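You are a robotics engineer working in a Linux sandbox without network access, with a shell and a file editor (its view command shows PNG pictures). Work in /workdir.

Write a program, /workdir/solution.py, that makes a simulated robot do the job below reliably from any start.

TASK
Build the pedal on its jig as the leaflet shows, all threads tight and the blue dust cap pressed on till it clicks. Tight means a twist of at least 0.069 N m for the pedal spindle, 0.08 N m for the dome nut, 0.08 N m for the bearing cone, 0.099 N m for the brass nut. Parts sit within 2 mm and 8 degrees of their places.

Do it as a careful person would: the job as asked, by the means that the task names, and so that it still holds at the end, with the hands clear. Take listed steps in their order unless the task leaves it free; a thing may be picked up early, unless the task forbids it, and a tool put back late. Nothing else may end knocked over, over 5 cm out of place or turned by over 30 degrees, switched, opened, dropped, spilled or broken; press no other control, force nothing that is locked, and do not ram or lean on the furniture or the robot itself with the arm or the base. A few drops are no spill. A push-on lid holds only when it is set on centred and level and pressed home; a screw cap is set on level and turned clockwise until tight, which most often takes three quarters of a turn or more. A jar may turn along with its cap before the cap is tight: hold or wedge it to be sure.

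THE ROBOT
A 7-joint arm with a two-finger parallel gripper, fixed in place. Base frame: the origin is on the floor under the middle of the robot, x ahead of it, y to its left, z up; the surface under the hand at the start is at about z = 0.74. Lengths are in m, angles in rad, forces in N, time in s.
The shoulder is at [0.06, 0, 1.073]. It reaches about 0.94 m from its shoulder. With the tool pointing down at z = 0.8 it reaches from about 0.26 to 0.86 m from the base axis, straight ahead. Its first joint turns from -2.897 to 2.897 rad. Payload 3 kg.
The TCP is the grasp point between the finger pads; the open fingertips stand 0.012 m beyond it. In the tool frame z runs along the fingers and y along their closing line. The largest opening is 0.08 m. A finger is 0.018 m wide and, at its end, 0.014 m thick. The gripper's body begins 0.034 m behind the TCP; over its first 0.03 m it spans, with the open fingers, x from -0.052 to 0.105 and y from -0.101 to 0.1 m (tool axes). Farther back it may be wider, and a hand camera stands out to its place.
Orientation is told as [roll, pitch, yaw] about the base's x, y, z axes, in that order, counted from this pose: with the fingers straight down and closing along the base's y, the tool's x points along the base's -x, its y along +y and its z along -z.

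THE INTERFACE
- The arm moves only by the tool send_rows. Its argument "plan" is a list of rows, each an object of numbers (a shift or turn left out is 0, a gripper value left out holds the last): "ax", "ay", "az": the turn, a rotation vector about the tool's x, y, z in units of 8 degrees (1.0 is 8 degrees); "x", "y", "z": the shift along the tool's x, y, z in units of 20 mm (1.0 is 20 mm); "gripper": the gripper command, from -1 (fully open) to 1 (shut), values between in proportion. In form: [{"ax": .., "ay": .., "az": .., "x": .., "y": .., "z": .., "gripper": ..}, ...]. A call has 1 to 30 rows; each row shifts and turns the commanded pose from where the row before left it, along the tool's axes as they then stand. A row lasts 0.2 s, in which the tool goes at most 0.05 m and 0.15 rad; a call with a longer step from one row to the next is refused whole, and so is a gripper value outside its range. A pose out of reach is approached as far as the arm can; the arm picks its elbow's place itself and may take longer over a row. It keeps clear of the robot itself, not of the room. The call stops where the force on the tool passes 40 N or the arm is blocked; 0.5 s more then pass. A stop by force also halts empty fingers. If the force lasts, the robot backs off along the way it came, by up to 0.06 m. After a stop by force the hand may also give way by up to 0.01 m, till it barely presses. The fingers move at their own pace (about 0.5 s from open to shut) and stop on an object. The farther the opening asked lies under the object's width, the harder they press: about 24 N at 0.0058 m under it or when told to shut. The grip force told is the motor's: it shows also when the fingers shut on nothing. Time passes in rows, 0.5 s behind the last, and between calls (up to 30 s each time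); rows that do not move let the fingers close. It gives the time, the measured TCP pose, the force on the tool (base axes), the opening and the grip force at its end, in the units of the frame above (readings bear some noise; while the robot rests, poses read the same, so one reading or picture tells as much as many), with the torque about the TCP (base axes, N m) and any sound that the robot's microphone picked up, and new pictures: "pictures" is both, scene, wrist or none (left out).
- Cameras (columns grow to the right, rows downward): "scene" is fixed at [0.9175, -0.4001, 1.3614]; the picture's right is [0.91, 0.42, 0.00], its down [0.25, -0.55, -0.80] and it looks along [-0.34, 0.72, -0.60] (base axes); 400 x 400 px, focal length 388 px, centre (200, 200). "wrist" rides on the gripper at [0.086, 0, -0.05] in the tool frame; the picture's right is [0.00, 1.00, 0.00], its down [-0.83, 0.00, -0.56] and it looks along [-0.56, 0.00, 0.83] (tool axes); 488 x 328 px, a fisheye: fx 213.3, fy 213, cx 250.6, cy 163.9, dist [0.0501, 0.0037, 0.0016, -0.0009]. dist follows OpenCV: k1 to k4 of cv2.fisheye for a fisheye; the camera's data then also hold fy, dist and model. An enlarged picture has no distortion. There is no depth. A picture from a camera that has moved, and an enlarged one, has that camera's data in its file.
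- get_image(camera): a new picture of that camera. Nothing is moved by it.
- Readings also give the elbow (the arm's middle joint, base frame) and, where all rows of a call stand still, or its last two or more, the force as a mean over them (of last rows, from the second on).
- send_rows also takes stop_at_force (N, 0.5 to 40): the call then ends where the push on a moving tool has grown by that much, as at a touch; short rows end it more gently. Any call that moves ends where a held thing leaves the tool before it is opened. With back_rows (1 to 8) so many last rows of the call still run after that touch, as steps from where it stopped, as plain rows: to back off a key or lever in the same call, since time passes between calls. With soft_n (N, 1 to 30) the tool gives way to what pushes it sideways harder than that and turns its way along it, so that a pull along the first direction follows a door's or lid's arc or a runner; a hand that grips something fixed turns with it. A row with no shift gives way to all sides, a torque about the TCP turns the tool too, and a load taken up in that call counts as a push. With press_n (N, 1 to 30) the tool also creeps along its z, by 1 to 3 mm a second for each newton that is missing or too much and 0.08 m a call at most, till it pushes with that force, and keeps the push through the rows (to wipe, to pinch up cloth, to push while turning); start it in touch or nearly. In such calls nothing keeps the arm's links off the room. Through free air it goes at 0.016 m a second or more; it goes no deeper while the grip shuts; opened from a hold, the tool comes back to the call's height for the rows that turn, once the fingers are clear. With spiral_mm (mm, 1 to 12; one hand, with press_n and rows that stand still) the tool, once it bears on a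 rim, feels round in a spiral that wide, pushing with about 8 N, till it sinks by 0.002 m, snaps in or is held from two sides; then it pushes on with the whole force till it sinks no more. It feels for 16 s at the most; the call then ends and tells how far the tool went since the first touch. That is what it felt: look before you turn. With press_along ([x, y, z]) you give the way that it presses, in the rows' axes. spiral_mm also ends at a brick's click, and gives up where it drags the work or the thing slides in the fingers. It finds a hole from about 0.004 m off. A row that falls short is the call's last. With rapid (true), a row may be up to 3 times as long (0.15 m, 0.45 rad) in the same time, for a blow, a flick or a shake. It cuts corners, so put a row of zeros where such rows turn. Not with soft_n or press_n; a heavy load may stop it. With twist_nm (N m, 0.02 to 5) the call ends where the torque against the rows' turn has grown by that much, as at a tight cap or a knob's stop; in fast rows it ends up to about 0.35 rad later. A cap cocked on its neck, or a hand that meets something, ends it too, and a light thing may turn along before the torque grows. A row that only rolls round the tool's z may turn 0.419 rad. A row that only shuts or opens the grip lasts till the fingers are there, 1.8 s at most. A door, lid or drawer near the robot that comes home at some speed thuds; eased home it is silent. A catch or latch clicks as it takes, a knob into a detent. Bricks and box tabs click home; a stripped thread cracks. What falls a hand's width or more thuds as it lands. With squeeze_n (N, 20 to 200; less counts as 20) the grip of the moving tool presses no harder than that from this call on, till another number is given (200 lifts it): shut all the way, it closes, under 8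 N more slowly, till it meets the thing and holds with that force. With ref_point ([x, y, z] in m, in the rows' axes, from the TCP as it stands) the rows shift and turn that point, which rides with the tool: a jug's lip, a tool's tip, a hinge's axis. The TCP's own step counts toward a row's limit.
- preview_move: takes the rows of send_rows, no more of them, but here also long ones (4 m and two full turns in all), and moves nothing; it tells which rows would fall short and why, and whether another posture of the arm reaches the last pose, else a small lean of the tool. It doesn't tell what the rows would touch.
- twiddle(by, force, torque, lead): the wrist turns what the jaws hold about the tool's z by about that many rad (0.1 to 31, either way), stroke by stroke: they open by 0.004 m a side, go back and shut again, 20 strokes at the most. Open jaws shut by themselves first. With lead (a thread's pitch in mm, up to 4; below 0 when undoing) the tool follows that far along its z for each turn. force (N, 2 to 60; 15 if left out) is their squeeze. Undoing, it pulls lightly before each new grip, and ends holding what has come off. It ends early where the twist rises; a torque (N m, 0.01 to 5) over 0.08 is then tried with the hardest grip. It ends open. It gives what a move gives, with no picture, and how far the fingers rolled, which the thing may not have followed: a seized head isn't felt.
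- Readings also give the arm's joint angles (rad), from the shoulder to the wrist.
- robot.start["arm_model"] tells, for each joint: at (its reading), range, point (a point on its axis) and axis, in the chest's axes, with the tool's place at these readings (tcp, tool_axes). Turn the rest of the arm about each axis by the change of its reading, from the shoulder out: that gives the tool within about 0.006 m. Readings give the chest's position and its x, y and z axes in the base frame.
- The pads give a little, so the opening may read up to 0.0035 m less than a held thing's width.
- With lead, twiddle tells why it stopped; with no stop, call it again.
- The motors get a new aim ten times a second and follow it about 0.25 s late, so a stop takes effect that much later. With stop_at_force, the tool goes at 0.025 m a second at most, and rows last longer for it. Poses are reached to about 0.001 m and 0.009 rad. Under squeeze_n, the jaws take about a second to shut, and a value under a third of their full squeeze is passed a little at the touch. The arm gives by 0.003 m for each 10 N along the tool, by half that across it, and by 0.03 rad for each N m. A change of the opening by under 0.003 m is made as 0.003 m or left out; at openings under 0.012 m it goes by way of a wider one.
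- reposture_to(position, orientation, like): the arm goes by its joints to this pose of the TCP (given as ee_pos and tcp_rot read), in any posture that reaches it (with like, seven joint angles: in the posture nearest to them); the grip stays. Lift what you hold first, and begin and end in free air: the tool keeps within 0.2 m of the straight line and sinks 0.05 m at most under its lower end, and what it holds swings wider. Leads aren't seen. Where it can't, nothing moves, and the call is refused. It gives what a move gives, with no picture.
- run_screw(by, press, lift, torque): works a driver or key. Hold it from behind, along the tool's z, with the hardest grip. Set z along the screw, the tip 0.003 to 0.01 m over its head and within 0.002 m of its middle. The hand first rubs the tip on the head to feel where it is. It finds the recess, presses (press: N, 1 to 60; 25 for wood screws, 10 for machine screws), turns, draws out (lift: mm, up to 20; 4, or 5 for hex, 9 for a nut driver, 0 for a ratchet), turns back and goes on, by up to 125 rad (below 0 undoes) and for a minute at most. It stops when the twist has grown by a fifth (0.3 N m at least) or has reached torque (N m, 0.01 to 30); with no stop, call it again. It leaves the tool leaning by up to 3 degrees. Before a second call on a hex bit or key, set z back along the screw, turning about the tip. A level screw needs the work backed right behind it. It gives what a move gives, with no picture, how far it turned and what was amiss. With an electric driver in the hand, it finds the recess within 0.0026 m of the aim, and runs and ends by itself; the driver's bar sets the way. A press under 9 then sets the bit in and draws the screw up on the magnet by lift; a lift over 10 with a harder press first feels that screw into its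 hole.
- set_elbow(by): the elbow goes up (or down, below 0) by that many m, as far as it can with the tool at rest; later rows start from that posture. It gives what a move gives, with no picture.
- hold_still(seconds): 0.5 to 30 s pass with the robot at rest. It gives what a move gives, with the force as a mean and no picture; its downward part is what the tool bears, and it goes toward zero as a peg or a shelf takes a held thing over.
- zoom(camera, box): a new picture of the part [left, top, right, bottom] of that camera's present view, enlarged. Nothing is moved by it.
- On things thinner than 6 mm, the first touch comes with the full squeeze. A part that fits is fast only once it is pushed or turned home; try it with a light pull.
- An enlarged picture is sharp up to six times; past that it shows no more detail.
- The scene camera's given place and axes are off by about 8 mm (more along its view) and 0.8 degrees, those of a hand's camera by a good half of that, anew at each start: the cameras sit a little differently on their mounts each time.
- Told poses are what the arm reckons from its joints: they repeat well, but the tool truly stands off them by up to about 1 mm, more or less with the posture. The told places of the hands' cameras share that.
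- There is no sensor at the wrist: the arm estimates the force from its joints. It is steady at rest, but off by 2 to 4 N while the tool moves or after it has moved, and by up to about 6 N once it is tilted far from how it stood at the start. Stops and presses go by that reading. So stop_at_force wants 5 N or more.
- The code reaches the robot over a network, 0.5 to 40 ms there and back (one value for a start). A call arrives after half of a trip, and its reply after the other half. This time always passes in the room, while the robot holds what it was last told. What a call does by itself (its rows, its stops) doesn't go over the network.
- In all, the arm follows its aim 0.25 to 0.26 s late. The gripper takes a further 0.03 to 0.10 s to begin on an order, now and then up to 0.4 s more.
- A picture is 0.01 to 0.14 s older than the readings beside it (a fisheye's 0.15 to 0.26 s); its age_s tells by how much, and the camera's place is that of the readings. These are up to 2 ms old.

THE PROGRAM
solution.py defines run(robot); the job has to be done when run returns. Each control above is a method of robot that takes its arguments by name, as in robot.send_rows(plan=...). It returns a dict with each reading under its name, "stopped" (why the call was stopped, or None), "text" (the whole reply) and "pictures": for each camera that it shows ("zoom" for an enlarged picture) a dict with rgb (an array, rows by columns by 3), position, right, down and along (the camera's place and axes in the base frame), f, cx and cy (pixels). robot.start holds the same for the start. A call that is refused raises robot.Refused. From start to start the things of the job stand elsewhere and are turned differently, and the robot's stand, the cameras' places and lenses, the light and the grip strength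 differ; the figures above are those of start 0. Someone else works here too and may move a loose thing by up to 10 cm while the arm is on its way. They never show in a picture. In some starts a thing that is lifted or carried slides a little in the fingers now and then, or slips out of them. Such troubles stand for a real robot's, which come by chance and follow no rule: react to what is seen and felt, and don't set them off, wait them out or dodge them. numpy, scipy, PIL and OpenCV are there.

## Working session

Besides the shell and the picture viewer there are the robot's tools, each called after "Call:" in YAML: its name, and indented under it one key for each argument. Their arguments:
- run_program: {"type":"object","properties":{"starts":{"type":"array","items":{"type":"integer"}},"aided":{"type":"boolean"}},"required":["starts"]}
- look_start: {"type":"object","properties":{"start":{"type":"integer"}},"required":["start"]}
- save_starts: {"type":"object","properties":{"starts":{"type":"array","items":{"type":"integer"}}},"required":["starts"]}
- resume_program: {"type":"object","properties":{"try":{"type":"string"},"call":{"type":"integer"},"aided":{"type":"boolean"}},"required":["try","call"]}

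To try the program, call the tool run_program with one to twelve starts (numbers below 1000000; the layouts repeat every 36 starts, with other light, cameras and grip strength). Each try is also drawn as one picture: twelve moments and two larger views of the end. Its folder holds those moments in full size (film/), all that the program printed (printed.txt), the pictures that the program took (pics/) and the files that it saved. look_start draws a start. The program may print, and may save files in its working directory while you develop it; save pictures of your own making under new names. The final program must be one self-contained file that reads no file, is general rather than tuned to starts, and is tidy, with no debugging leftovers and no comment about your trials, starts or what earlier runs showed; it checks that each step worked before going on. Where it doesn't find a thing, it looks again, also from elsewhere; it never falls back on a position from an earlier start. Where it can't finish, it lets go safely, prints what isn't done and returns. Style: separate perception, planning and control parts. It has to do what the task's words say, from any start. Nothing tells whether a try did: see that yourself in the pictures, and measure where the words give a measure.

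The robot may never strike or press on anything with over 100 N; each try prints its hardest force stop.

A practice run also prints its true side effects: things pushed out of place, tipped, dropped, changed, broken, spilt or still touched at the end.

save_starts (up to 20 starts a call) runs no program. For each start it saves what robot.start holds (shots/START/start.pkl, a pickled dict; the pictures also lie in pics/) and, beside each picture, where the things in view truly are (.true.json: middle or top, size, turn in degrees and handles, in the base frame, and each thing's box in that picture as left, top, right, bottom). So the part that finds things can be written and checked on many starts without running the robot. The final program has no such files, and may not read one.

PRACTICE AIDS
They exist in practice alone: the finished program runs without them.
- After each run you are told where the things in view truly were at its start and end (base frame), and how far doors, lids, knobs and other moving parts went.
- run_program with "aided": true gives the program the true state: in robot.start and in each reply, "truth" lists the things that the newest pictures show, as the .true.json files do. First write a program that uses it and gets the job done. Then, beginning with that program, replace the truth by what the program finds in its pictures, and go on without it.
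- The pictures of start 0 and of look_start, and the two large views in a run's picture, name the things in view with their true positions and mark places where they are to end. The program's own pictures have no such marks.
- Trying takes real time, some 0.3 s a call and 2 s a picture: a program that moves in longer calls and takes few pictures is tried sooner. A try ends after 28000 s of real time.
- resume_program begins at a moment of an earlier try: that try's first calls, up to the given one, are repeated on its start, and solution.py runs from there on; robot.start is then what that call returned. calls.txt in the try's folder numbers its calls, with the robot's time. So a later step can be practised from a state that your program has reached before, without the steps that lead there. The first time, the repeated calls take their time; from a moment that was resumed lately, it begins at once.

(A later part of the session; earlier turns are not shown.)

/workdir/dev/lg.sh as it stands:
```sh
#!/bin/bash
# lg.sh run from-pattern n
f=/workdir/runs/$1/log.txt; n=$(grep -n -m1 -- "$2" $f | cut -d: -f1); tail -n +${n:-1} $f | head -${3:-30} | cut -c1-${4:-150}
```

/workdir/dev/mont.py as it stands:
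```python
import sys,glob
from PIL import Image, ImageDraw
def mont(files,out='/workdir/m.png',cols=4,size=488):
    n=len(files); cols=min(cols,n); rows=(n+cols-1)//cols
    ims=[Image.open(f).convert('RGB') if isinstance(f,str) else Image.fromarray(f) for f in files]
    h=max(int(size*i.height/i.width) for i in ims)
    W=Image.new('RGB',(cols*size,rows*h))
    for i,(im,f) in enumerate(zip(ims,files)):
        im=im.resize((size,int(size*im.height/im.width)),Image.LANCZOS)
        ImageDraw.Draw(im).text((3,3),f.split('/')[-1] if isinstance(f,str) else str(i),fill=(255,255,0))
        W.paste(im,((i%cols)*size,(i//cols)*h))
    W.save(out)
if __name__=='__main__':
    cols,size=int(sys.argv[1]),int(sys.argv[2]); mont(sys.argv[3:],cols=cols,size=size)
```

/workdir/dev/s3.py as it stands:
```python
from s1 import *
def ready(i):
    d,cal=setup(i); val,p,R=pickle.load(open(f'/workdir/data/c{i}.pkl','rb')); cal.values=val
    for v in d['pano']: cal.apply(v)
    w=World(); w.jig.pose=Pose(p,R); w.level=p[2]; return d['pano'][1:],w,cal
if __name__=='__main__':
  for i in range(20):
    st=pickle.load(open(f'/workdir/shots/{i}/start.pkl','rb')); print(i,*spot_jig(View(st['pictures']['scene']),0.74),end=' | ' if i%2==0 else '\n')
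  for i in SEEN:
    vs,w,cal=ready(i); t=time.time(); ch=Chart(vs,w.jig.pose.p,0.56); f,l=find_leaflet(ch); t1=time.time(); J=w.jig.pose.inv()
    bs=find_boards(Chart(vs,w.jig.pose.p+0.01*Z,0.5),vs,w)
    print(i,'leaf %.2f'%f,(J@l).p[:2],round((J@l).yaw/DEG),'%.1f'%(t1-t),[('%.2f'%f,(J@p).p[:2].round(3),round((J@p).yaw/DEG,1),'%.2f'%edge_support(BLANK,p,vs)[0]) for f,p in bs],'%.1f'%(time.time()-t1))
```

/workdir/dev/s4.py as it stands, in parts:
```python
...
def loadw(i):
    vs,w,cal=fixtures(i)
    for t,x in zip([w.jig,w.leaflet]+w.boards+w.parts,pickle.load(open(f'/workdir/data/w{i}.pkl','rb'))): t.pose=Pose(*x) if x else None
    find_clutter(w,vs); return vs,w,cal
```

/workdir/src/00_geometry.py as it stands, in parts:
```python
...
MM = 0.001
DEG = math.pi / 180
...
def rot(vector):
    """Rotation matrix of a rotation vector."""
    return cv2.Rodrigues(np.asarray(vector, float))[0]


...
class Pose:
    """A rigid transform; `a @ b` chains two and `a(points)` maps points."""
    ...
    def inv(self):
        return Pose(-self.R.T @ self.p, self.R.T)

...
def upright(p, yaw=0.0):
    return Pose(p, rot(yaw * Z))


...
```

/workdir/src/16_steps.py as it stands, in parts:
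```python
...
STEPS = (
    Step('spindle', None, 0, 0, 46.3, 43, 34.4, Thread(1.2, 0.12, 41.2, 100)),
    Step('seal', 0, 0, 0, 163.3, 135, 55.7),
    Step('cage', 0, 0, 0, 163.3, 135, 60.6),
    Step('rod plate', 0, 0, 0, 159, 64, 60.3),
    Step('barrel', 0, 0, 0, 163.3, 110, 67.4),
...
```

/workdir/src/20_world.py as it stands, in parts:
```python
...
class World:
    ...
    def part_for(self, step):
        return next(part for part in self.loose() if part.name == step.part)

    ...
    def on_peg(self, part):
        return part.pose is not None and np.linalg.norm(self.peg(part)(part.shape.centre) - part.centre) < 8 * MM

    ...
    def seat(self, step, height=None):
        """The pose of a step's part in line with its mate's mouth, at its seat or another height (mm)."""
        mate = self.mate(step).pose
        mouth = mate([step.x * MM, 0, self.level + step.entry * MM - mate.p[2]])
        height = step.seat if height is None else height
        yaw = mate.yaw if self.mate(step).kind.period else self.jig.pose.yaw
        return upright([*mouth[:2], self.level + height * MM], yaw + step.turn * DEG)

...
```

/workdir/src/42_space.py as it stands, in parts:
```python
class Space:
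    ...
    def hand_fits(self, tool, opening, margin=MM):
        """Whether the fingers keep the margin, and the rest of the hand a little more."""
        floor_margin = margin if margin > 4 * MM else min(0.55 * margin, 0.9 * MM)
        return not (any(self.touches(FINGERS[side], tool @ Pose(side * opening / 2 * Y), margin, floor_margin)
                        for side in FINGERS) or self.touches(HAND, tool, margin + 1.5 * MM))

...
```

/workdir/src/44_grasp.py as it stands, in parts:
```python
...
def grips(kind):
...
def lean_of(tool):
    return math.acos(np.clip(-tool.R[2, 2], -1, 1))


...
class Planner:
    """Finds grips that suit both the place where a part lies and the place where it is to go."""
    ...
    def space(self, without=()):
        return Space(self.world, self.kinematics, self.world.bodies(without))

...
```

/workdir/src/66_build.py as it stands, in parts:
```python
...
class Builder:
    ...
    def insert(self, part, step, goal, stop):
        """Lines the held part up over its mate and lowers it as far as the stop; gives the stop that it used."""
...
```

```bash
cd /workdir
for s in 12 14 18 19 0 1 3; do echo "== $s"; grep -E "line #.* (seal|cage)|release \(.* 12[0-9]\.[0-9] y" runs/025_start$s/log.txt | head -9 | cut -c1-90; done; dev/lg.sh 025_start5 cal 60 200; cd runs/025_start53; python3 ../../dev/mont.py 4 380 o018*.jpg o020*.jpg o022*.jpg ../025_start2/o025*.jpg ../025_start2/o027*.jpg ../025_start2/o073*.jpg ../025_start2/o079*.jpg ../025_start2/o081*.jpg ../025_start2/o083*.jpg ../025_start2/o084*.jpg ../025_start2/o089*.jpg ../025_start2/o094*.jpg
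```

```text
== 12
 323 192  release (-0.4 0.4 128.2 y-90.3 t0.2)
 326 196  line #22 seal s0.86 (1.4 -0.5 58.7 y0.3 t14.4) exp 55.7 0.1s
 330 199  line #23 seal s0.88 (1.4 -0.5 58.8 y0.3 t13.6) exp 55.7 0.1s
== 14
 337 205  line #24 seal s0.84 (0.0 1.2 56.5 y0.1 t0.3) exp 55.7 0.1s
 373 235  line #29 cage s0.79 (1.2 -0.1 63.5 y-0.0 t0.4) exp 60.6 0.1s
 377 238  line #30 cage s0.71 (0.4 -0.2 62.3 y-1.9 t1.8) exp 60.6 0.1s
 459 298  release (0.4 0.0 122.1 y-89.9 t0.3)
 463 302  line #42 cage s0.81 (1.1 0.1 63.6 y-0.0 t0.3) exp 60.6 0.1s
 467 305  line #43 cage s0.75 (0.5 0.1 62.6 y-0.8 t1.2) exp 60.6 0.1s
 535 356  release (0.1 0.3 123.7 y-90.2 t0.4)
 539 360  line #53 cage s0.79 (1.2 0.3 63.8 y-0.0 t0.4) exp 60.6 0.1s
 543 363  line #54 cage s0.74 (0.2 0.3 62.1 y1.5 t2.0) exp 60.6 0.2s
== 18
 277 151  release (0.4 -0.3 128.2 y-90.2 t0.4)
 281 155  line #14 seal s0.73 (-0.7 0.3 58.4 y-0.0 t2.1) exp 55.7 0.1s
 285 158  line #15 seal s0.67 (-1.2 0.3 57.8 y-0.0 t2.6) exp 55.7 0.1s
== 19
 261 151  release (0.2 0.6 127.8 y-90.4 t0.1)
 264 155  line #14 seal s0.91 (-0.2 -0.2 55.8 y-0.1 t0.4) exp 55.7 0.1s
 292 176  release (0.7 -0.7 128.0 y-90.1 t0.2)
 296 180  line #19 cage s0.82 (0.7 0.2 63.8 y-0.0 t0.2) exp 60.6 0.1s
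 301 183  line #20 cage s0.69 (0.1 0.2 62.9 y0.2 t1.1) exp 60.6 0.1s
 393 248  release (0.4 1.0 124.1 y-90.1 t0.3)
 397 252  line #33 cage s0.77 (1.3 0.1 63.5 y-0.0 t0.4) exp 60.6 0.1s
 402 255  line #34 cage s0.72 (0.4 0.2 61.7 y0.9 t3.0) exp 60.6 0.1s
== 0
 398 185  release (0.0 -0.1 127.6 y-90.0 t0.1)
 402 189  line #19 seal s0.92 (-0.2 0.2 55.5 y0.0 t0.3) exp 55.7 0.1s
 436 215  release (0.2 0.3 128.1 y-90.0 t0.3)
 440 219  line #24 cage s0.79 (1.1 0.3 63.7 y-0.1 t0.3) exp 60.6 0.1s
 444 222  line #25 cage s0.72 (-0.1 0.2 61.7 y-2.9 t2.6) exp 60.6 0.2s
== 1
 279 165  release (0.0 -0.3 127.8 y-90.4 t0.2)
 283 169  line #19 seal s0.91 (0.1 -0.3 56.3 y0.0 t0.1) exp 55.7 0.1s
 311 191  release (0.5 0.2 128.5 y-90.2 t0.2)
 314 195  line #24 cage s0.80 (1.1 -0.1 63.7 y-0.0 t0.4) exp 60.6 0.1s
 318 198  line #25 cage s0.72 (-0.1 -0.2 61.7 y0.7 t2.2) exp 60.6 0.1s
== 3
 292 168  release (0.8 0.5 127.6 y-90.1 t0.2)
 296 172  line #19 seal s0.80 (-0.1 0.5 57.3 y0.8 t5.7) exp 55.7 0.1s
 300 175  line #20 seal s0.78 (0.1 0.5 57.3 y-0.4 t6.6) exp 55.7 0.1s
  40  54 cal 6 s0.85 [646.28 421.81 739.81] yaw -44.9 tilt 0.0 [-0.2  1.5  2.9  2.1 -0.8 -4.4 -0.8  0.1  0.1  0.7 -0.4]
  40  54 survey #1 7.0s rod plate (-37.1 83.4 17.3 y161.3 t100.2); cap (82.7 -113.7 14.7 y179.0 t90.3); block (-21.2 -110.0 -1.0 y48.7 t0.4); block (157.7 -160.1 10.6 y-164.0 t89.8); dome nut (48.6 11
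  40  54 awkward ['rod plate', 'block', 'dome nut', 'cap']
  54  57  look #2 rod plate s0.91 flat (-36.8 83.0 17.9 y161.3 t100.1) moved 0.8 0.4s
  54  57  plan transfer rod plate c19.7 w66 pad[0 4] pick f71 l15 o76 > f-44 l15 z18 o76 2.0s
  60  60  conf #3 s0.82 alone 0.83/532 flat (-36.5 83.2 17.9 y161.3 t100.2) d [ 0.3 -0.2 -0.1]
  64  65  align 5 [-0.3 -0.8  0.7] 0.3deg
  71  69  took o65.5/65.8 off [-1.   0.  -0.1]
  77  72  hold #4 s0.80 d [ 0.14 -0.04  0.19] [-0.1 -0.7 -0. ] o65.5
  79  73  release (-9.4 -150.1 19.0 y45.6 t99.4)
  87  78  look #5 rod plate s0.87 flat (-9.8 -149.8 18.3 y45.6 t100.4) moved 0.7 0.4s
  87  78  plan transfer rod plate c8.0 w66 pad[-4  8] pick f-44 l-40 o76 > f143 l55 z1 o76 0.2s
  93  81  conf #6 s0.83 alone 0.77/604 flat (-9.6 -149.7 17.9 y45.5 t100.3) d [ 0.2 -0.  -0.3]
  95  83  align 2 [ 0.2 -0.1  0.1] 0.2deg
  98  84   * send_rows z14.7 F [0.4, -1.7, 0.9] o75.5 stopped in row 9: the force on the tool passed its limit at 40 N (the readings are from after the stop); the c
 102  87  took o65.4/65.8 off [-0.7  0.   1.1]
 104  89 REFUSED reposture_to it found no way there; nothing moved
 105  91 REFUSED reposture_to it found no way there; nothing moved
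 106  93 REFUSED reposture_to it found no way there; nothing moved
 107  95 REFUSED reposture_to it found no way there; nothing moved
 108  97 REFUSED reposture_to it found no way there; nothing moved
 111  98 END real 237 cpu 19 rss 263
```

View /workdir/m.png

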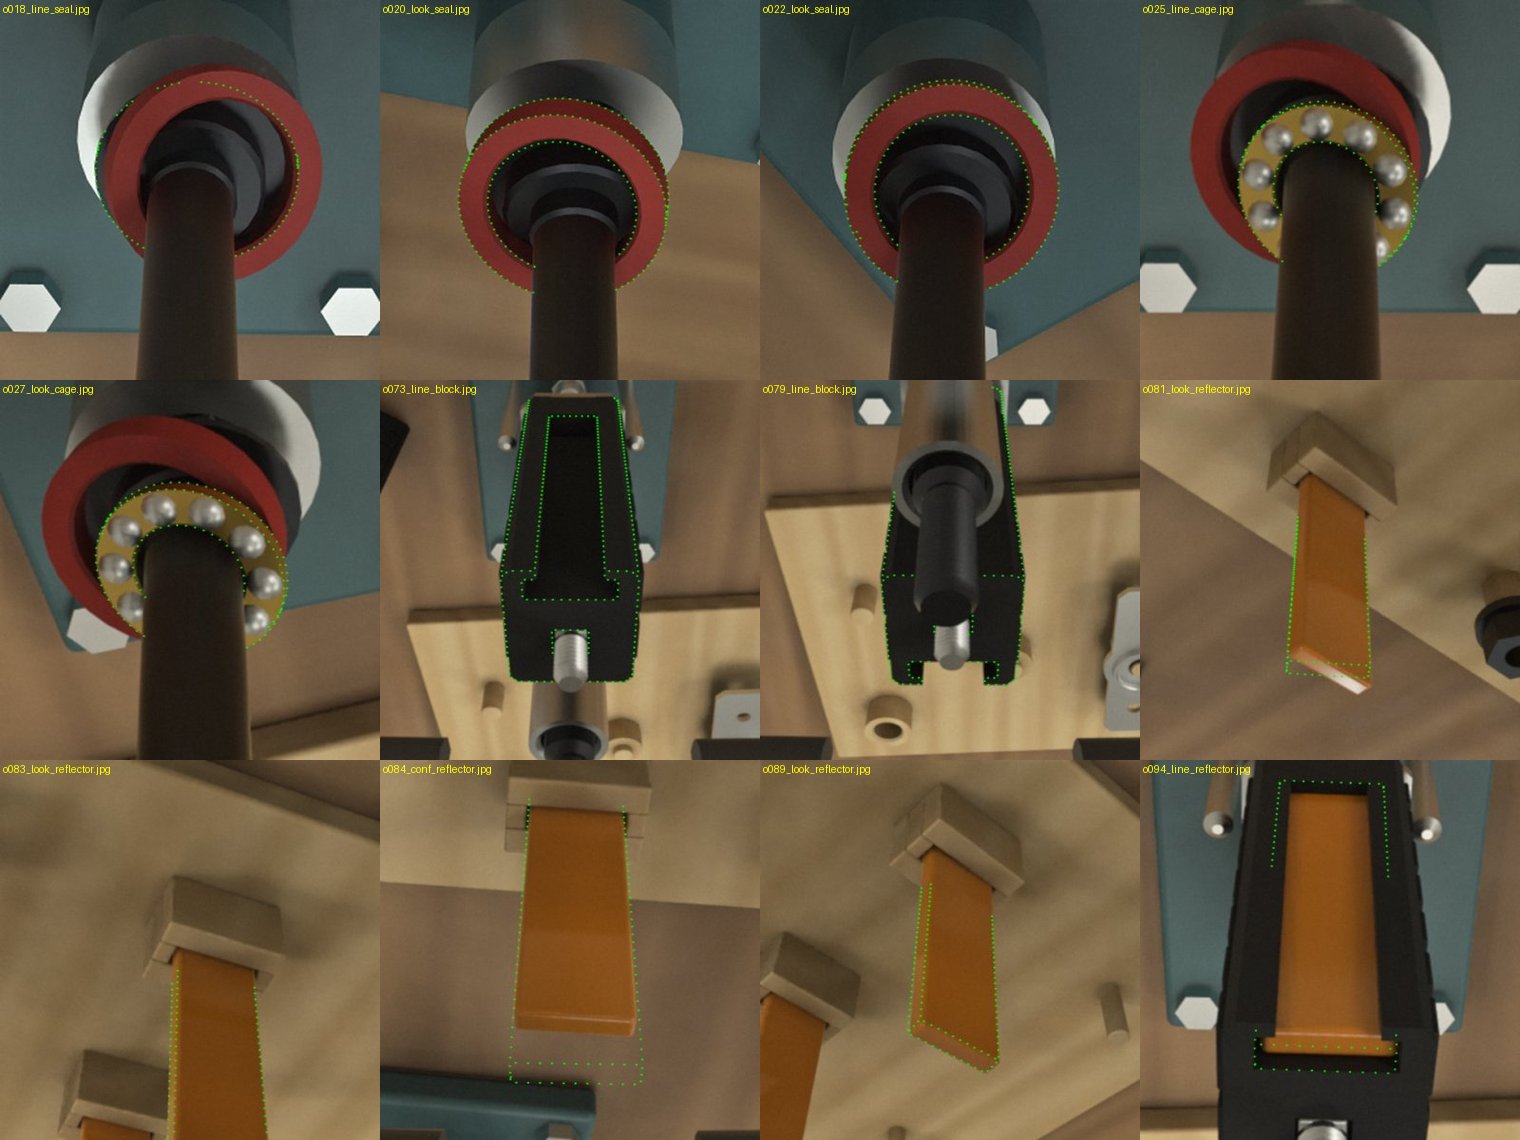

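```bash
cd /workdir && sed -n 1,125p src/32_fit.py; cat src/34_search.py
```

```text
def robust(residuals, reach):
    return 1 / (1 + (residuals / (0.35 * reach)) ** 2) ** 2


def measure_edges(view, shape, pose, reach, others=(), raw=False):
    """Compares the shape's edges with the picture's.

    Gives for each edge point its place, the direction in which a shift would show, how far
    along that the picture's edge lies (metres) and how much that edge can be trusted.
    """
    if raw:
        points, tangents = shape.edges[:, :3], shape.edges[:, 3:]
        keep = view.inside(view.project(pose(points)))
        points, tangents = points[keep], tangents[keep]
    else:
        points, tangents = visible_contour(view, shape, pose, others)
    if len(points) < 4:
        return None
    points = pose(points)
    pixels, normals = image_normals(view, points, tangents @ pose.R.T)
    gradient = np.stack([((view.project(points + 1e-5 * e) - pixels) * normals).sum(1) for e in (X, Y, Z)], 1)
    scale = np.linalg.norm(gradient, axis=1) / 1e-5
    offset, strength = find_edges(view, pixels, normals, max(1.5, reach * np.median(scale)))
    return points, unit(gradient), offset / scale, edge_weight(strength), 1 / np.median(scale)


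def fit_pose(shape, pose, views, spread, others=(), reaches=(3, 2, 1.3, 0.8, 0.5, 0.35), prior=None,
             axes=None, pivot=None, slack=0.15 * MM):
    """Moves a pose until the shape's edges lie on those of the pictures.

    `spread` holds the prior's deviations (three in mm, three in degrees) along `axes`, and
    `pivot` is the point of the shape that they refer to. Each view may be off by `slack`.
    """
    prior = prior or pose
    axes = np.eye(3) if axes is None else axes
    pivot = shape.centre if pivot is None else pivot
    frame = np.kron(np.eye(2), axes)
    stiffness = frame @ np.diag(1 / (np.array(spread) * np.repeat([MM, DEG], 3)) ** 2) @ frame.T
    for reach in np.array(reaches) * MM:
        centre = pose(pivot)
        found = [m for m in (measure_edges(view, shape, pose, reach, others) for view in views) if m]
        drift = np.r_[centre - prior(pivot), rotvec(pose.R @ prior.R.T)]
        jacobians = [np.hstack([m[1], np.cross(m[0] - centre, m[1])]) for m in found]
        step, shifts = np.zeros(6), np.zeros((len(found), 3))
        for rounds in range(6):
            H, g, blocks = stiffness.copy(), -stiffness @ drift, []
            for (_, _, offset, trust, pixel), J, shift in zip(found, jacobians, shifts):
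                width = max(reach, 1.5 * pixel) * (2 if rounds == 0 else 1)
                noise = max(0.5 * pixel, 0.06 * MM, 0.12 * reach)
                w = trust * robust(offset - J @ step - J[:, :3] @ shift, width) * min(1, 60 / len(J)) / noise ** 2
                Hv, gv = J.T @ (J * w[:, None]), J.T @ (w * offset)
                inverse = np.linalg.inv(Hv[:3, :3] + np.eye(3) / slack ** 2)
                H += Hv - Hv[:, :3] @ inverse @ Hv[:3]
                g += gv - Hv[:, :3] @ inverse @ gv[:3]
                blocks.append((inverse, Hv, gv))
            step = np.linalg.solve(H, g)
            shifts = np.array([inverse @ (gv[:3] - Hv[:3] @ step) for inverse, Hv, gv in blocks]).reshape(-1, 3)
        pose = pose.turned(step[3:], centre).shifted(step[:3])
    return pose


def edge_support(shape, pose, views, others=()):
    """The share of the shape's visible edges that the pictures confirm, and how many were tried.

    Edges of each direction have a say, so that one long straight edge proves little.
    """
    good, total = np.zeros((2, len(views), 4))
    for i, view in enumerate(views):
        found = measure_edges(view, shape, pose, 0.8 * MM, others)
        if found:
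            _, ways, offset, trust, pixel = found
            across = ways @ view.pose.R[:, :2] @ [1, 1j]
            bins = np.round((np.angle(across) - np.angle(np.sum(across ** 2)) / 2) * 4 / math.pi).astype(int) % 4
            hits = np.minimum(1, 2.5 * trust) * np.exp(-0.5 * (offset / max(0.3 * MM, 0.7 * pixel)) ** 2)
            good[i], total[i] = np.bincount(bins, hits, 4), np.bincount(bins, minlength=4)
    return np.sum(good / np.sqrt(np.maximum(total, 1))) / max(np.sqrt(total).sum(), 1), total.sum()


class Calibration:
    """How the wrist camera truly sits on the hand, and the offsets of the joints' readings."""

    PRIOR = np.r_[4 * MM, 4 * MM, 6 * MM, [0.6 * DEG] * 3, [0.001] * 5]

    def __init__(self, kinematics):
        self.kinematics = kinematics
        self.values = np.zeros(11)

    @property
    def camera(self):
        return Pose(self.values[:3], rot(self.values[3:6]))

    def arm(self, joints):
        """The transform from the told frame to the true one in this posture."""
        points, axes = self.kinematics.axes(joints)
        turns = axes[1:6] * self.values[6:, None]
        return Pose(np.cross(points[1:6], turns).sum(0), rot(turns.sum(0)))

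    def apply(self, view):
        view.pose = self.arm(view.joints) @ view.told @ self.camera @ view.swivel
        back = (CAMERA_MOUNT @ self.camera @ view.swivel).inv()
        view.tool = view.pose @ back
        view.hand = [(PALM, back)] + [(FINGERS[s], back @ Pose(s * view.opening / 2 * Y)) for s in FINGERS]

    def solve(self, jig, jig_views, finger_views):
        """Fits the calibration and the jig's pose to views of the jig and of the fingers."""
        rows = []
        for view in jig_views:
            matcher = Matcher(JIG, [view], jig(JIG.shape.centre), 0.02, 2 * MM)
            shift = matcher.best(jig, 1.5 * MM * lattice(13, 13, 0))[1].p - jig.p
            found = measure_edges(view, JIG.shape, jig, MM)
            if found:
                points, ways, _, trust, pixel = found
                rows.append(self._rows(view, (points, ways, ways @ shift, np.ones_like(trust), pixel), jig, 20 * MM))
        level = jig.p[2]
        jig = self._adjust(jig, rows, 20 * MM, level)
        for i, reach in enumerate(np.array([3, 2, 1.3, 0.8, 1.5, 1, 0.7, 0.5, 0.35, 0.3]) * MM):
            rows = []
            for view in jig_views + finger_views * (i > 3):
                self.apply(view)
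                of_jig = any(view is v for v in jig_views)
                targets = [(JIG.shape, jig)] if of_jig else [(s, view.pose @ p) for s, p in view.hand[1:]]
                for shape, pose in targets:
                    found = measure_edges(view, shape, pose, reach, raw=not of_jig)
                    if found:
                        rows.append(self._rows(view, found, jig if of_jig else None, reach))

LIKELY, SURE = 0.3, 0.42    # likenesses from which a thing counts as found, and as found beyond doubt


class Matcher:
    """Scores rough poses of one kind of thing against the edges and colours of several views."""

    WAYS = 8

    def __init__(self, kind, views, centre, span, step, others=()):
        self.kind, self.step, self.others = kind, step, others
        self.maps = []
        around = centre + (kind.shape.radius + span) * np.array(list(itertools.product((-1, 1), (-1, 1), (0,))))
        around = np.vstack([around, centre + kind.shape.radius * Z])
        for view in views:
            if view.inside(view.project(centre), -0.5 * span * view.scale(centre)):
                part = view.crop(around, 0.01, step / 3)
                if part is not None:
                    self.maps.append((part, self._cues(part, step * part.scale(centre))))

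    def _cues(self, view, cell):
        """Nearness to an edge of each direction, and to the right colour."""
        dx, dy = (cv2.Sobel(view.tone, cv2.CV_32F, *order) / 8 for order in ((1, 0), (0, 1)))
        xx, xy, yy = (dx * dx).sum(2), (dx * dy).sum(2), (dy * dy).sum(2)
        slopes = [np.sqrt(np.abs(c * c * xx + 2 * c * s * xy + s * s * yy))
                  for c, s, _ in map(along, np.arange(self.WAYS) * math.pi / self.WAYS)]
        reach = np.ones((2 * max(1, round(cell / 3)) + 1,) * 2, np.uint8)
        cues = []
        for k, slope in enumerate(slopes):
            edge = np.clip((slope - 1.5 * slopes[k - self.WAYS // 2] - 0.008) / 0.035, 0, 1).astype(np.float32)
            near = cv2.GaussianBlur(cv2.dilate(edge, reach), (0, 0), cell / 3)
            cues.append(near - 0.6 * cv2.blur(near, (int(7 * cell) | 1,) * 2))
        cues.append(cv2.GaussianBlur(np.float32(view.colours == self.kind.colour), (0, 0), cell / 2))
        return np.array(cues)

    def scores(self, pose, shifts):
        """The score of the pose under each of the shifts."""
        shape, total, weight = self.kind.shape, np.zeros(len(shifts)), 0
        centre = pose(shape.centre)
        for view, cues in self.maps:
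            points, tangents = visible_contour(view, shape, pose, self.others, most=70)
            if len(points) < 8:
                continue
            pixels, normals = image_normals(view, pose(points), tangents @ pose.R.T)
            ways = np.round(np.arctan2(normals[:, 1], normals[:, 0]) / math.pi * self.WAYS).astype(int) % self.WAYS
            core = view.project(pose(shape.core[:20]))
            core = core[view.inside(core)]
            layers = np.r_[ways, np.full(len(core), self.WAYS)]
            shares = np.r_[np.ones(len(ways)), np.full(len(core), 0.35 * len(ways) / max(len(core), 1))]
            moved = np.round(view.project(centre + shifts) - view.project(centre)).astype(np.int32)
            pixels = np.vstack([pixels, core]).astype(np.int32)
            places = (layers * view.size[1] + pixels[:, 1]) * view.size[0] + pixels[:, 0]
            total += cues.take((moved[:, 1] * view.size[0] + moved[:, 0])[:, None] + places, mode='clip') @ shares
            weight += len(ways)
        return total / (weight + 10)

    def best(self, pose, shifts):
        scores = self.scores(pose, shifts)
        return scores.max(), pose.shifted(shifts[scores.argmax()])

    def climb(self, score, pose, turn, level=False):
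        """Turns and shifts a pose step by step while its score rises."""
        shifts = self.step * lattice(2, 2, 0 if level else 2) * 0.7
        axes = [Z] if level else [*pose.R.T[:2 if not self.kind.period else 3]]
        for _ in range(6):
            centre = pose(self.kind.shape.centre)
            tried = [pose] + [pose.turned(sign * turn * axis, centre) for axis in axes for sign in (1, -1)]
            gain, better = max((self.best(p, shifts) for p in tried), key=lambda found: found[0])
            if gain < score + 0.004:
                break
            score, pose = gain, better
        return score, pose


def lattice(*counts):
    return np.array(list(itertools.product(*[range(-n, n + 1) for n in counts])), float)


def likeness(kind, pose, views, others=()):
    """How well the views bear out that the thing has this pose, from 0 (not at all) to about 1."""
    support, count = edge_support(kind.shape, pose, views, others)
    core = pose(kind.shape.core)
    colours = np.concatenate([view.colour_at(core[~view.hidden(core, others)]) for view in views] + [[]])
    share = np.sum(colours == kind.colour) / (np.sum(colours != UNSEEN) + 5)
    usual = 0.05 if kind.colour in (METAL, BOARD) else 0.35
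    in_view = max([np.mean(view.colour_at(core) != UNSEEN) for view in views] + [0])
    return support * count / (count + 25) * (0.55 + 0.55 * min(1, share / usual)) * min(1, in_view / 0.6), count


def crops(views, kind, pose, margin=0.012):
    parts = [view.crop(pose(kind.shape.hull), margin) for view in views]
    return [part for part in parts if part is not None]


def search_step(kind):
    return np.clip(kind.shape.radius / 18, 0.8 * MM, 7 * MM)


def attitudes(kind, ups=None):
    return list(kind.orientations(1.7 * search_step(kind) / kind.shape.radius, ups))


def resting_poses(kind, eye, sight, world):
    """The ways in which the thing can rest with its middle on a line of sight."""
    shape, poses = kind.shape, []
    point = eye + sight * (world.level + 0.012 - eye[2]) / sight[2]
    floors = world.floor(point + 0.6 * shape.radius * lattice(1, 1, 0))
    for R, floor in itertools.product(attitudes(kind), {round(floor, 2): floor for floor in floors}.values()):
        height = floor - ((shape.hull - shape.centre) @ R[2]).min()
        poses.append(Pose(eye + sight * (height - eye[2]) / sight[2] - R @ shape.centre, R))
    return poses


def search(kind, views, guesses, span, others=(), level=False):
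    """Looks for a thing within `span` of some guessed poses. Gives the likeness and the best pose."""
    shape, step = kind.shape, search_step(kind)
    middles = np.array([guess(shape.centre) for guess in guesses])
    matcher = Matcher(kind, views, middles.mean(0), span + np.ptp(middles, axis=0).max() / 2, step,
                      [] if shape.radius > 0.03 else others)
    shifts = step * lattice(*[math.ceil(span / step)] * 2, 0)
    found = sorted((matcher.best(guess, shifts) for guess in guesses), key=lambda item: -item[0])
    distinct = found[:1]
    for score, pose in found:
        if score > 0.75 * found[0][0] and not any(alike(kind, pose, other, 0.35) for _, other in distinct):
            distinct.append((score, pose))
            if len(distinct) == (2 if level else 5):
                break
    results = []
    for score, pose in distinct:
        _, pose = matcher.climb(score, pose, 1.7 * step / shape.radius, level)
        parts = crops(views, kind, pose)
        spread = (4, 4, 0.3, 0.05, 0.05, 5) if level else (4, 4, 4, 6, 6, 8)
        pose = fit_pose(shape, pose, parts, spread, others, np.array([1.2, 0.9, 0.6, 0.4]) * step / MM + 0.3)
        score, count = likeness(kind, pose, parts, others)
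        results.append(((score - 0.25) * count ** 0.5 * (1 + 0.05 * pose.R[2, 2]), score, pose))
    return max(results, key=lambda item: item[0])[1:]


def alike(kind, a, b, angle):
    """Whether two poses show the thing in about the same place and attitude."""
    if np.linalg.norm(a(kind.shape.centre) - b(kind.shape.centre)) > angle * kind.shape.radius + 2 * MM:
        return False
    if not kind.period:
        cosine = a.R[:, 2] @ b.R[:, 2]
        return (abs(cosine) if kind.reversible else cosine) > math.cos(angle)
    return min((a @ twin).gap(b)[1] for twin in kind.twins) < angle
```

```bash
cd /workdir && sed -n 95,160p src/36_bench.py; cat src/42_space.py; grep -n -A12 "def cage_shape\|def hand_shape" src/12_models.py
```

```text
    scale = view.scale(np.array([*view.pose.p[:2], world.level]))
    solids = [(view.pose @ pose)(shape.hull) for shape, pose in view.hand[1:]]
    for thing in world.known():
        pieces = list(map(thing.pose, thing.shape.corners))
        if thing.deck:
            base = pieces.pop(0)
            pieces += [base[[i, (i + 1) % 4, i + 4, (i + 1) % 4 + 4]] for i in range(4)]
        solids += pieces
    on_table = cv2.erode(np.uint8(view.covered([world.table], 0)), np.ones((5, 5), np.uint8))
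    mask = on_table * (mask & ~view.covered(solids, round(3 * MM * scale)))
    mask[view.covered([world.leaflet.pose(LEAFLET.shape.hull)], round(9 * MM * scale))] = 0
    for operation, size in ((cv2.MORPH_CLOSE, 3 * MM), (cv2.MORPH_OPEN, 2.5 * MM)):
        mask = cv2.morphologyEx(mask, operation, np.ones((int(size * scale) | 1,) * 2, np.uint8))
    outlines = cv2.findContours(mask, cv2.RETR_EXTERNAL, cv2.CHAIN_APPROX_NONE)[0]
    found = [(outline[:, 0] + 0.5, cv2.contourArea(outline) / scale ** 2) for outline in outlines]
    return [(outline, area) for outline, area in found if area > least]


def find_clutter(world, views):
    """Takes large unexplained patches for things that are in the hand's way."""
    world.clutter = []
    for view in views:
        for outline, _ in blobs(world, view, np.isin(view.colours, (BRASS, AMBER, RED)), 0.0025):
            corners = view.on_level(outline, world.level + 0.02)[:, :2] / MM
            corners = cv2.approxPolyDP(cv2.convexHull(np.float32(corners)), 4, True)[:, 0]
            if len(corners) > 2:
                shape = Shape(20).prism(corners.tolist(), 0, 50).done()
                world.clutter.append(Thing('clutter', Kind(shape, WOOD), Pose(world.level * Z)))


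def seek(part, world, views):
    """The likeness and pose of the best match for a part among the patches that nothing explains."""
    kind, radius = part.kind, part.shape.radius
    seeds = []
    for view in views:
        for penalty, mask in ((0, view.colours == kind.colour), (0.7, view.busy)):
            for outline, _ in blobs(world, view, mask, min(0.15 * radius ** 2, 60 * MM ** 2)):
                sight = view.rays((outline.min(0) + outline.max(0)) / 2)
                size = np.linalg.norm(np.ptp(view.on_level(outline, world.level + 0.01), axis=0)) / 2
                seeds.append((penalty + abs(math.log(size / radius)), view, sight, abs(size - radius)))
    best, tried = (0, None), []
    for _, view, sight, excess in sorted(seeds, key=lambda seed: seed[0]):
        point = view.pose.p + sight * (world.level + 0.008 - view.pose.p[2]) / sight[2]
        if len(tried) < 10 and best[0] < SURE and all(np.linalg.norm(point - p) > 0.6 * radius for p in tried):
            tried.append(point)
            span = np.clip(excess + 0.2 * radius, 5 * MM, max(radius, 12 * MM))
            found = search(kind, views, resting_poses(kind, view.pose.p, sight, world), span, world.bodies())
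            if found[0] > best[0] and world.bears(part, found[1]):
                best = found
    return best


def find_parts(world, views, parts):
    """Looks for each part where it was, or on its peg, and then for the others all over the table."""
    for part in parts:
        guesses = [part.pose] if part.pose else [world.peg(part) @ Pose(R=R) for R in attitudes(part.kind, [Z])]
        part.pose = None
        score, pose = search(part.kind, views, guesses, 3 * MM, world.bodies(part.home[:1]))
        if score > LIKELY and not world.taken(part, pose):
            part.pose = pose
    find_clutter(world, views)
    for part in sorted(parts, key=lambda part: -part.shape.radius):
        if part.pose is None:
            score, pose = seek(part, world, views)
            if score > LIKELY and not world.taken(part, pose):
                part.pose = pose

class Space:
    """The bench as an obstacle to the hand, the arm and what the hand holds."""

    def __init__(self, world, kinematics, bodies):
        self.world, self.kinematics = world, kinematics
        self.bodies = bodies
        self.ceiling = world.level + 0.45
        cloud = np.vstack([np.zeros((0, 3))] + [pose(shape.skin) for shape, pose in bodies])
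        self.cloud = cloud[np.argsort(cloud[:, 2])]
        self.heights = self.cloud[:, 2].copy()

    def touches(self, shape, pose, margin, floor_margin=None):
        corners = pose(shape.hull)
        low, high = corners.min(0) - margin, corners.max(0) + margin
        if low[2] < self.world.level + 0.015:
            if (corners[:, 2] - self.world.floor(corners)).min() < (margin if floor_margin is None else floor_margin):
                return True
        near = self.cloud[slice(*np.searchsorted(self.heights, [low[2], high[2]]))]
        near = near[(near[:, 0] > low[0]) & (near[:, 0] < high[0])]
        near = (near[(near[:, 1] > low[1]) & (near[:, 1] < high[1])] - pose.p) @ pose.R
        near = near[((near > shape.low - margin) & (near < shape.high + margin)).all(1)]
        return len(near) > 0 and shape.distance(near).min() < margin

    def hand_fits(self, tool, opening, margin=MM):
        """Whether the fingers keep the margin, and the rest of the hand a little more."""
        floor_margin = margin if margin > 4 * MM else min(0.55 * margin, 0.9 * MM)
        return not (any(self.touches(FINGERS[side], tool @ Pose(side * opening / 2 * Y), margin, floor_margin)
                        for side in FINGERS) or self.touches(HAND, tool, margin + 1.5 * MM))

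    def arm_fits(self, joints):
        points, _, tool = self.kinematics.chain(joints)
        elbow, wrist, flange = points[3], points[5], tool([0, 0, -0.207])
        for a, b, radius in ((elbow, wrist, 0.085), (wrist, flange, 0.07)):
            lowest = min(a[2], b[2]) - radius
            near = self.cloud[np.searchsorted(self.heights, lowest):] - a
            share = np.clip(near @ (b - a) / ((b - a) @ (b - a)), 0, 1)
            if lowest < self.world.level or (np.linalg.norm(near - np.outer(share, b - a), axis=1) < radius).any():
                return False
        return True

    def posture(self, tool):
        """A posture that reaches the pose with the arm clear of everything, or None."""
        joints = self.kinematics.posture(tool)
        return joints if joints is not None and self.arm_fits(joints) else None

    def passable(self, tool, opening, load, margin):
        """`load` is the shape and the hold of what the hand carries, or None."""
        return self.hand_fits(tool, opening, margin) and not (load and self.touches(load[0], tool @ load[1], 0.7 * margin))

    def route(self, start, joints, goal, goal_joints, opening, load):
        """Poses that lead up, across and down to the goal, crossing as low as is safe."""
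        turn, change = wrap(facing(goal) - facing(start)), goal_joints - joints
        turn += 2 * math.pi * round((change[0] + change[2] - change[6] - turn) / (2 * math.pi))
        unturned = Pose(goal.p, rot(-turn * Z) @ goal.R)
        distance, angle = start.gap(unturned)
        sweep = np.linalg.norm((goal.p - start.p)[:2]) + 0.12 * (abs(turn) + angle)
        margin = np.clip(0.3 * sweep, MM, 12 * MM)

        def crossing(height, shares):
            rise = np.maximum(height - np.array([start.p[2], goal.p[2]]), 0)
            return [start.toward(unturned, s).turned(s * turn * Z).shifted(rise @ [1 - s, s] * Z) for s in shares]

        for height in np.arange(min(start.p[2], goal.p[2]), max(goal.p[2], start.p[2], self.ceiling) + 0.01, 0.01):
            if all(self.passable(tool, opening, load, margin) for tool in crossing(height, steps(sweep, 0.015))):
                break
        across = crossing(height, steps(max(distance / 0.036, (abs(turn) + angle) / 0.135), 1))
        up = between(start, across[0], 0.03, 1) + across[:1] if height > start.p[2] else []
        down = across[-1:] + between(across[-1], goal, 0.03, 1) if height > goal.p[2] else []
        return up + across[1:] + down

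    def swing(self, start, joints, goal, opening, load):
        """Two poses above start and goal, between which the joints can turn freely, and the end posture."""
        found = None
        for height in np.arange(max(start.p[2], goal.p[2]), max(goal.p[2], start.p[2], self.ceiling) + 0.02, 0.02):
            first, last = (pose.shifted((height - pose.p[2]) * Z) for pose in (start, goal))
            rising, end = self.kinematics.follow(joints, between(start, first, 0.04, 1)), self.posture(last)
            if rising is None or end is None:
                continue
            found = first, last, end
            change = end - rising[-1]
            tools = (self.kinematics.chain(rising[-1] + s * change)[2] for s in steps(np.abs(change).max(), 0.06))
            if all(self.passable(tool.shifted(-0.02 * Z), opening, load, 0.025) for tool in tools):
                return found
        return found if found and found[0].p[2] > self.ceiling - 0.05 else None

75:def hand_shape():
76-    """The hand without its fingers, in the tool's frame: palm, cable box, camera, boom and wrist."""
77-    shape = Shape().solid(box(56, 202), -100, box(52, 202), -34)
78-    shape.prism(rect(-52, -26, -24, 24), -97, -47)
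79-    shape.solid(rect(74, 118, -22, 22), -63, rect(96, 104, -22, 22), -40)
80-    shape.solid(rect(84, 98, -22, 22), -87, rect(74, 118, -22, 22), -63)
81-    shape.prism(rect(26, 98, -14, 14), -112, -80)
82-    shape.prism(rect(-46, 46, -92, 46, cut=20), -145, -100)
83-    return shape.prism(ngon(8, 52), -270, -145).done()
84-
85-
86-def board_shape(pegs, holders=()):
87-    """A parts board. Each peg is its place and the radius and top of each of its steps."""
--
120:def cage_shape():
121-    """The brass ring, with three of its balls to rest on."""
122-    shape = ring_shape(10.8, 6.4, 1.25, 2.8)
123-    for at in ngon(3, 8.5):
124-        shape.solid(ngon(4, 0.5, at), 0, ngon(4, 0.5, at), 4)
125-    return shape.done()
126-
127-
128-def dome_nut_shape():
129-    shape = Shape(0.7).prism(hexagon(11), 0, 8).circle(3.05, 0)
130-    return shape.lathe([(5.45, 8), (4.65, 10.2), (3.55, 12)], rims=[0, 2]).done()
131-
132-
```

```bash
cd /workdir && cat dev/lib.py dev/s4.py | head -40; cat > dev/q1.py <<'E'
import sys; sys.path.insert(0,'dev')
exec(open('dev/s4.py').read().split("if __name__")[0])
views,w,cal=loadw(0)
kin=cal.kinematics; P=Planner(w,kin)
sp=w.part_for(STEPS[0]); sp.pose=w.seat(STEPS[0]); w.built.append(sp)
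for p in w.parts:
    if p is not sp and not w.on_peg(p): p.pose=None
for k in (1,2):
  st=STEPS[k]; part=w.part_for(st); space=P.space([part])
  for pad in ((0,4),(0,8),(4,7.5),(-4,7.5),(0,10.5),(5,10.3),(-5,10.3)):
    out=[]
    for g in grips(part.kind):
        c=np.round(g.hold(g.contact)[::2]*1e3,1)
        if tuple(c)!=pad: continue
        T=g.hold.inv(); l=np.sign(-T.R[2,0])*lean_of(T)/DEG
        if not 34<abs(l)<71: continue
        best=200
        for yaw in range(0,360,90):
            for h in np.arange(130,st.seat-1,-1.):
                tool=w.seat(st,h)@Pose(R=rot(yaw*DEG*Z))@T
                if not space.hand_fits(tool,g.width+6*MM,1.6*MM): break
                best=min(best,h)
        n=sum(space.hand_fits(upright(part.pose.p,y*DEG)@T,g.width+6*MM,1.6*MM) for y in range(0,360,15))
        out.append('%d:%d/%d'%(round(l),best,n))
    print(st.part,pad,' '.join(out))
  part.pose=w.seat(st); w.built.append(part)
E
python3 dev/q1.py
```

```text
import glob as _g, sys as _s, pickle, json, time
_s.path.insert(0,'/workdir/dev')
for _f in sorted(_g.glob('/workdir/src/*.py')):
    exec(compile(open(_f).read(),_f,'exec'),globals())
np.set_printoptions(precision=3,suppress=True,linewidth=200)
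from mont import mont
def overlay(view,bodies,col=(0,255,0),scale=1,rgb=None):
    im=(view.rgb if rgb is None else rgb).copy()
    if scale!=1: im=cv2.resize(im,None,fx=scale,fy=scale,interpolation=cv2.INTER_CUBIC)
    for sh,pose in bodies:
        P,T=visible_contour(view,sh,pose)
        uv=view.project(pose(P))*scale
        for u,v in uv: cv2.circle(im,(int(round((u-.5)*16)),int(round((v-.5)*16))),10,col,-1,cv2.LINE_AA,4)
    return im
def show(ims,cols=4,size=488,out='/workdir/m.png'): mont(ims,out=out,cols=cols,size=size)
from s3 import *
NAME={'red seal ring':'seal','ball cage':'cage','pedal barrel':'barrel','rubber block':'block','amber reflector':'reflector','cone washer':'washer','pedal spindle':'spindle','bearing cone':'cone','blue dust cap':'cap'}
def err(i,part,pose):
    c=pose(part.shape.centre); T=[t for t in truth(i) if NAME.get(t['name'],t['name'])==part.name]
    if not T: return 'none'
    t=min(T,key=lambda t:np.linalg.norm(c-t['centre'])); return '%s tilt %d/%d'%(np.round((c-t['centre'])*1e3).astype(int),pose.tilt/DEG,t['tilt'])
def fixtures(i):
    vs,w,cal=ready(i); ch=Chart(vs,w.jig.pose.p,0.56); w.table=ch.table(); w.leaflet.pose=find_leaflet(ch,vs); assert find_boards(w,vs); return vs,w,cal
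if __name__=='__main__':
  res={}
  for i in SEEN:
    vs,w,cal=fixtures(i); t=time.time(); line=[]
    for k,p in enumerate(w.parts):
        b,at=p.home; G=[b.pose@Pose(at,R) for R in attitudes(p.kind,[Z])]
        s,pose=search(p.kind,vs,G,3*MM,w.bodies([b])); loc=b.pose.inv()@pose
        res.setdefault((k,p.name),[]).append((s,*((loc(p.shape.centre)-p.shape.centre)*1e3),loc.tilt/DEG,wrap(loc.yaw/DEG,p.kind.period or 1)))
    print(i,'%.1f'%(time.time()-t),end='; ')
  print()
  for k,l in res.items():
    l=np.array(l); print(k,np.round(l[:,0],2),np.round(np.median(l[:,1:],0),1),np.round(l[:,1:].std(0),1))
def loadw(i):
    vs,w,cal=fixtures(i)
    for t,x in zip([w.jig,w.leaflet]+w.boards+w.parts,pickle.load(open(f'/workdir/data/w{i}.pkl','rb'))): t.pose=Pose(*x) if x else None
    find_clutter(w,vs); return vs,w,calTraceback (most recent call last):
  File "/workdir/dev/q1.py", line 3, in <module>
    views,w,cal=loadw(0)
                ^^^^^
NameError: name 'loadw' is not defined. Did you mean: 'loada'?
```

```bash
cd /workdir && sed -i "2s/.*/from s4 import */" dev/q1.py && python3 dev/q1.py
```

```text
seal (0, 4) 70:89/0 65:79/0 60:72/0 55:70/0 50:90/0 45:96/0 40:118/0 35:120/14 -35:120/24 -40:118/21 -45:93/17 -50:65/14 -55:63/11 -60:62/10 -65:66/0 -70:70/0
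seal (0, 8) 70:87/0 65:78/0 60:69/0 55:68/0 50:63/0 45:90/0 40:113/0 35:115/14 -35:115/24 -40:113/24 -45:63/20 -50:61/16 -55:61/13 -60:59/10 -65:57/0 -70:68/0
seal (4, 7.5) 70:84/0 65:74/0 60:67/0 55:65/0 50:84/0 45:91/0 40:113/0 35:116/14 -35:116/24 -40:64/20 -45:67/20 -50:65/14 -55:64/12 -60:62/10 -65:60/0 -70:72/0
seal (-4, 7.5) 70:91/0 65:81/0 60:73/0 55:71/0 50:63/0 45:91/0 40:96/0 35:116/14 -35:116/24 -40:113/24 -45:88/20 -50:60/17 -55:58/15 -60:57/11 -65:58/6 -70:64/0
seal (0, 10.5) 70:86/0 65:76/0 60:67/0 55:66/0 50:58/0 45:87/0 40:92/0 35:112/14 -35:112/24 -40:87/24 -45:61/20 -50:60/19 -55:59/14 -60:57/12 -65:55/6 -70:68/0
seal (5, 10.3) 70:82/0 65:72/0 60:63/0 55:63/0 50:79/0 45:87/0 40:110/0 35:113/14 -35:90/24 -40:63/24 -45:65/20 -50:63/15 -55:63/12 -60:61/11 -65:60/0 -70:72/0
seal (-5, 10.3) 70:91/0 65:81/0 60:70/0 55:66/0 50:62/0 45:86/0 40:93/0 35:97/14 -35:113/24 -40:110/24 -45:84/24 -50:56/19 -55:55/17 -60:55/14 -65:55/8 -70:62/0
cage (0, 4) 70:89/0 65:80/0 60:70/0 55:70/0 50:90/0 45:97/0 40:118/0 35:121/0 -35:121/24 -40:118/16 -45:94/10 -50:70/5 -55:70/4 -60:70/4 -65:70/0 -70:70/0
cage (0, 8) 70:88/0 65:78/0 60:68/0 55:68/0 50:67/0 45:91/0 40:112/0 35:116/15 -35:116/24 -40:112/24 -45:67/16 -50:67/7 -55:68/5 -60:68/5 -65:68/0 -70:68/0
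cage (4, 7.5) 70:84/0 65:75/0 60:65/0 55:65/0 50:85/0 45:102/0 40:114/0 35:117/14 -35:117/24 -40:70/18 -45:70/12 -50:71/5 -55:71/5 -60:72/0 -65:72/0 -70:72/0
cage (-4, 7.5) 70:92/0 65:82/0 60:72/0 55:71/0 50:71/0 45:92/0 40:97/0 35:117/0 -35:117/24 -40:114/24 -45:102/14 -50:64/10 -55:65/6 -60:65/5 -65:65/4 -70:65/0
cage (0, 10.5) 70:87/0 65:77/0 60:67/0 55:66/0 50:66/0 45:87/0 40:93/0 35:113/15 -35:113/24 -40:88/24 -45:65/18 -50:66/14 -55:66/6 -60:67/5 -65:67/0 -70:67/0
cage (5, 10.3) 70:82/0 65:73/0 60:62/0 55:62/0 50:81/0 45:88/0 40:110/0 35:113/14 -35:91/24 -40:68/23 -45:69/16 -50:69/7 -55:70/5 -60:71/5 -65:72/0 -70:72/0
cage (-5, 10.3) 70:92/0 65:82/0 60:71/0 55:70/0 50:69/0 45:88/0 40:93/0 35:97/0 -35:113/24 -40:110/24 -45:85/24 -50:62/14 -55:62/10 -60:62/5 -65:63/5 -70:63/0
```

```bash
cd /workdir && dev/lg.sh 025_start53 'look #26' 16 170; echo; grep -h "  \* send_rows" runs/025_start*/log.txt | cut -c10-140 | sed 's/stopped in row//; s/the force on the tool//; s/; the comm.*//' | head -60
```

```text
 351 207  look #26 seal s0.89 flat (-338.8 -61.2 0.2 y112.1 t0.1) moved 5.5 0.1s
 353 210  look #27 seal s0.89 flat (-338.7 -61.1 0.2 y112.2 t0.0) moved 0.1 0.1s
 353 210  plan fitting seal c4.8 w28 pad[ 0 11] pick f149 l0 o38 > f-180 l0 z123 o38 0.7s
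 359 213  conf #28 s0.89 alone 0.82/208 flat (-338.6 -61.0 0.3 y-120.0 t0.1) d [0.2 0.  0. ]
 363 218  align 5 [ 0.7 -0.2  0.1] 0.2deg
 370 223 TROUBLE the jaws missed the seal
 371 224 == STEP 1 seal real 677 cpu 46
 375 226   * reposture_to z79.4 F [-0.5, 0.8, -1.8] o43.5 
 377 229  look #29 seal s0.89 flat (-338.2 -60.8 0.3 y-120.0 t0.1) moved 0.4 0.1s
 377 229  plan fitting seal c4.9 w28 pad[ 0 11] pick f179 l0 o38 > f-180 l0 z123 o38 0.7s
 383 232  conf #30 s0.87 alone 0.81/208 flat (-338.2 -60.6 0.2 y-90.0 t0.1) d [ 0.2  0.1 -0. ]
 385 234  align 2 [ 0.2 -0.1 -0.2] 0.2deg
 391 239 TROUBLE the jaws missed the seal
 393 240 == STEP 1 seal real 707 cpu 47
 397 243  look #31 seal s0.89 flat (-338.1 -60.7 0.1 y-90.0 t0.1) moved 0.2 0.1s
 397 243  plan fitting seal NONE 0.7s

  * send_rows z141.4 F [0.0, -1.2, 2.2] o10.9  5:  changed by as much as was asked
  * send_rows z179.7 F [0.5, -0.1, 0.8] o15.4  13:  changed by as much as was asked
  * send_rows z186.3 F [-1.8, 0.3, 3.4] o15.4  10:  changed by as much as was asked
  * send_rows z142.4 F [0.0, 0.9, 0.5] o10.4  6:  changed by as much as was asked
  * send_rows z184.3 F [-1.9, 1.5, 2.4] o15.6  10:  changed by as much as was asked
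  * send_rows z187.5 F [0.6, 0.2, 4.2] o15.6  8:  changed by as much as was asked
  * send_rows z184.4 F [0.2, 0.5, 1.9] o15.6  8:  changed by as much as was asked
  * send_rows z183.5 F [0.7, 0.7, 2.0] o15.6  9:  changed by as much as was asked
  * send_rows z23.6 F [1.5, 0.7, 1.3] o14.8  5:  changed by as much as was asked
  * send_rows z141.6 F [0.6, 0.1, -1.3] o11.0  6:  changed by as much as was asked
  * send_rows z140.7 F [-0.2, 0.7, -0.8] o11.0  6:  changed by as much as was asked
  * send_rows z141.1 F [0.3, 0.1, 0.8] o65.5  11:  changed by as much as was asked
  * send_rows z189.5 F [-1.3, 3.3, 1.4] o15.8  21:  changed by as much as was asked
  * send_rows z179.1 F [-1.9, -1.3, 0.0] o15.3  13:  changed by as much as was asked
  * send_rows z185.8 F [-3.0, -0.2, 0.9] o15.3  9:  changed by as much as was asked
  * send_rows z187.9 F [-2.4, 0.4, 1.2] o15.4  9:  changed by as much as was asked
  * send_rows z184.9 F [-1.1, -0.3, -1.2] o15.4  9:  changed by as much as was asked
  * send_rows z183.1 F [-0.6, -1.5, 2.9] o15.4  9:  changed by as much as was asked
  * send_rows z141.8 F [-1.7, -0.8, 1.3] o10.3  6:  changed by as much as was asked
  * send_rows z142.0 F [-3.0, -1.4, -2.3] o10.3  5:  changed by as much as was asked
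  * send_rows z180.0 F [-2.9, -1.0, -1.5] o15.4  11:  changed by as much as was asked
  * send_rows z140.5 F [1.2, -2.5, -2.2] o10.9  6:  changed by as much as was asked
  * send_rows z152.3 F [-3.2, -10.3, 11.6] o10.2  3: the held thing left the tool
  * send_rows z194.0 F [0.8, -1.2, 0.1] o0.3  5: the held thing left the tool
  * send_rows z91.7 F [0.5, -1.9, 0.2] o0.0  2: the held thing left the tool
  * send_rows z142.0 F [-0.4, -0.3, 0.4] o10.3  6:  changed by as much as was asked
  * send_rows z14.7 F [0.2, -0.2, -1.7] o27.4  7:  changed by as much as was asked
  * send_rows z14.7 F [0.4, -1.7, 0.9] o75.5  9:  passed its limit at 40 N (the readings are fro
  * send_rows z142.1 F [0.9, 0.2, -1.9] o10.2  5:  changed by as much as was asked
```

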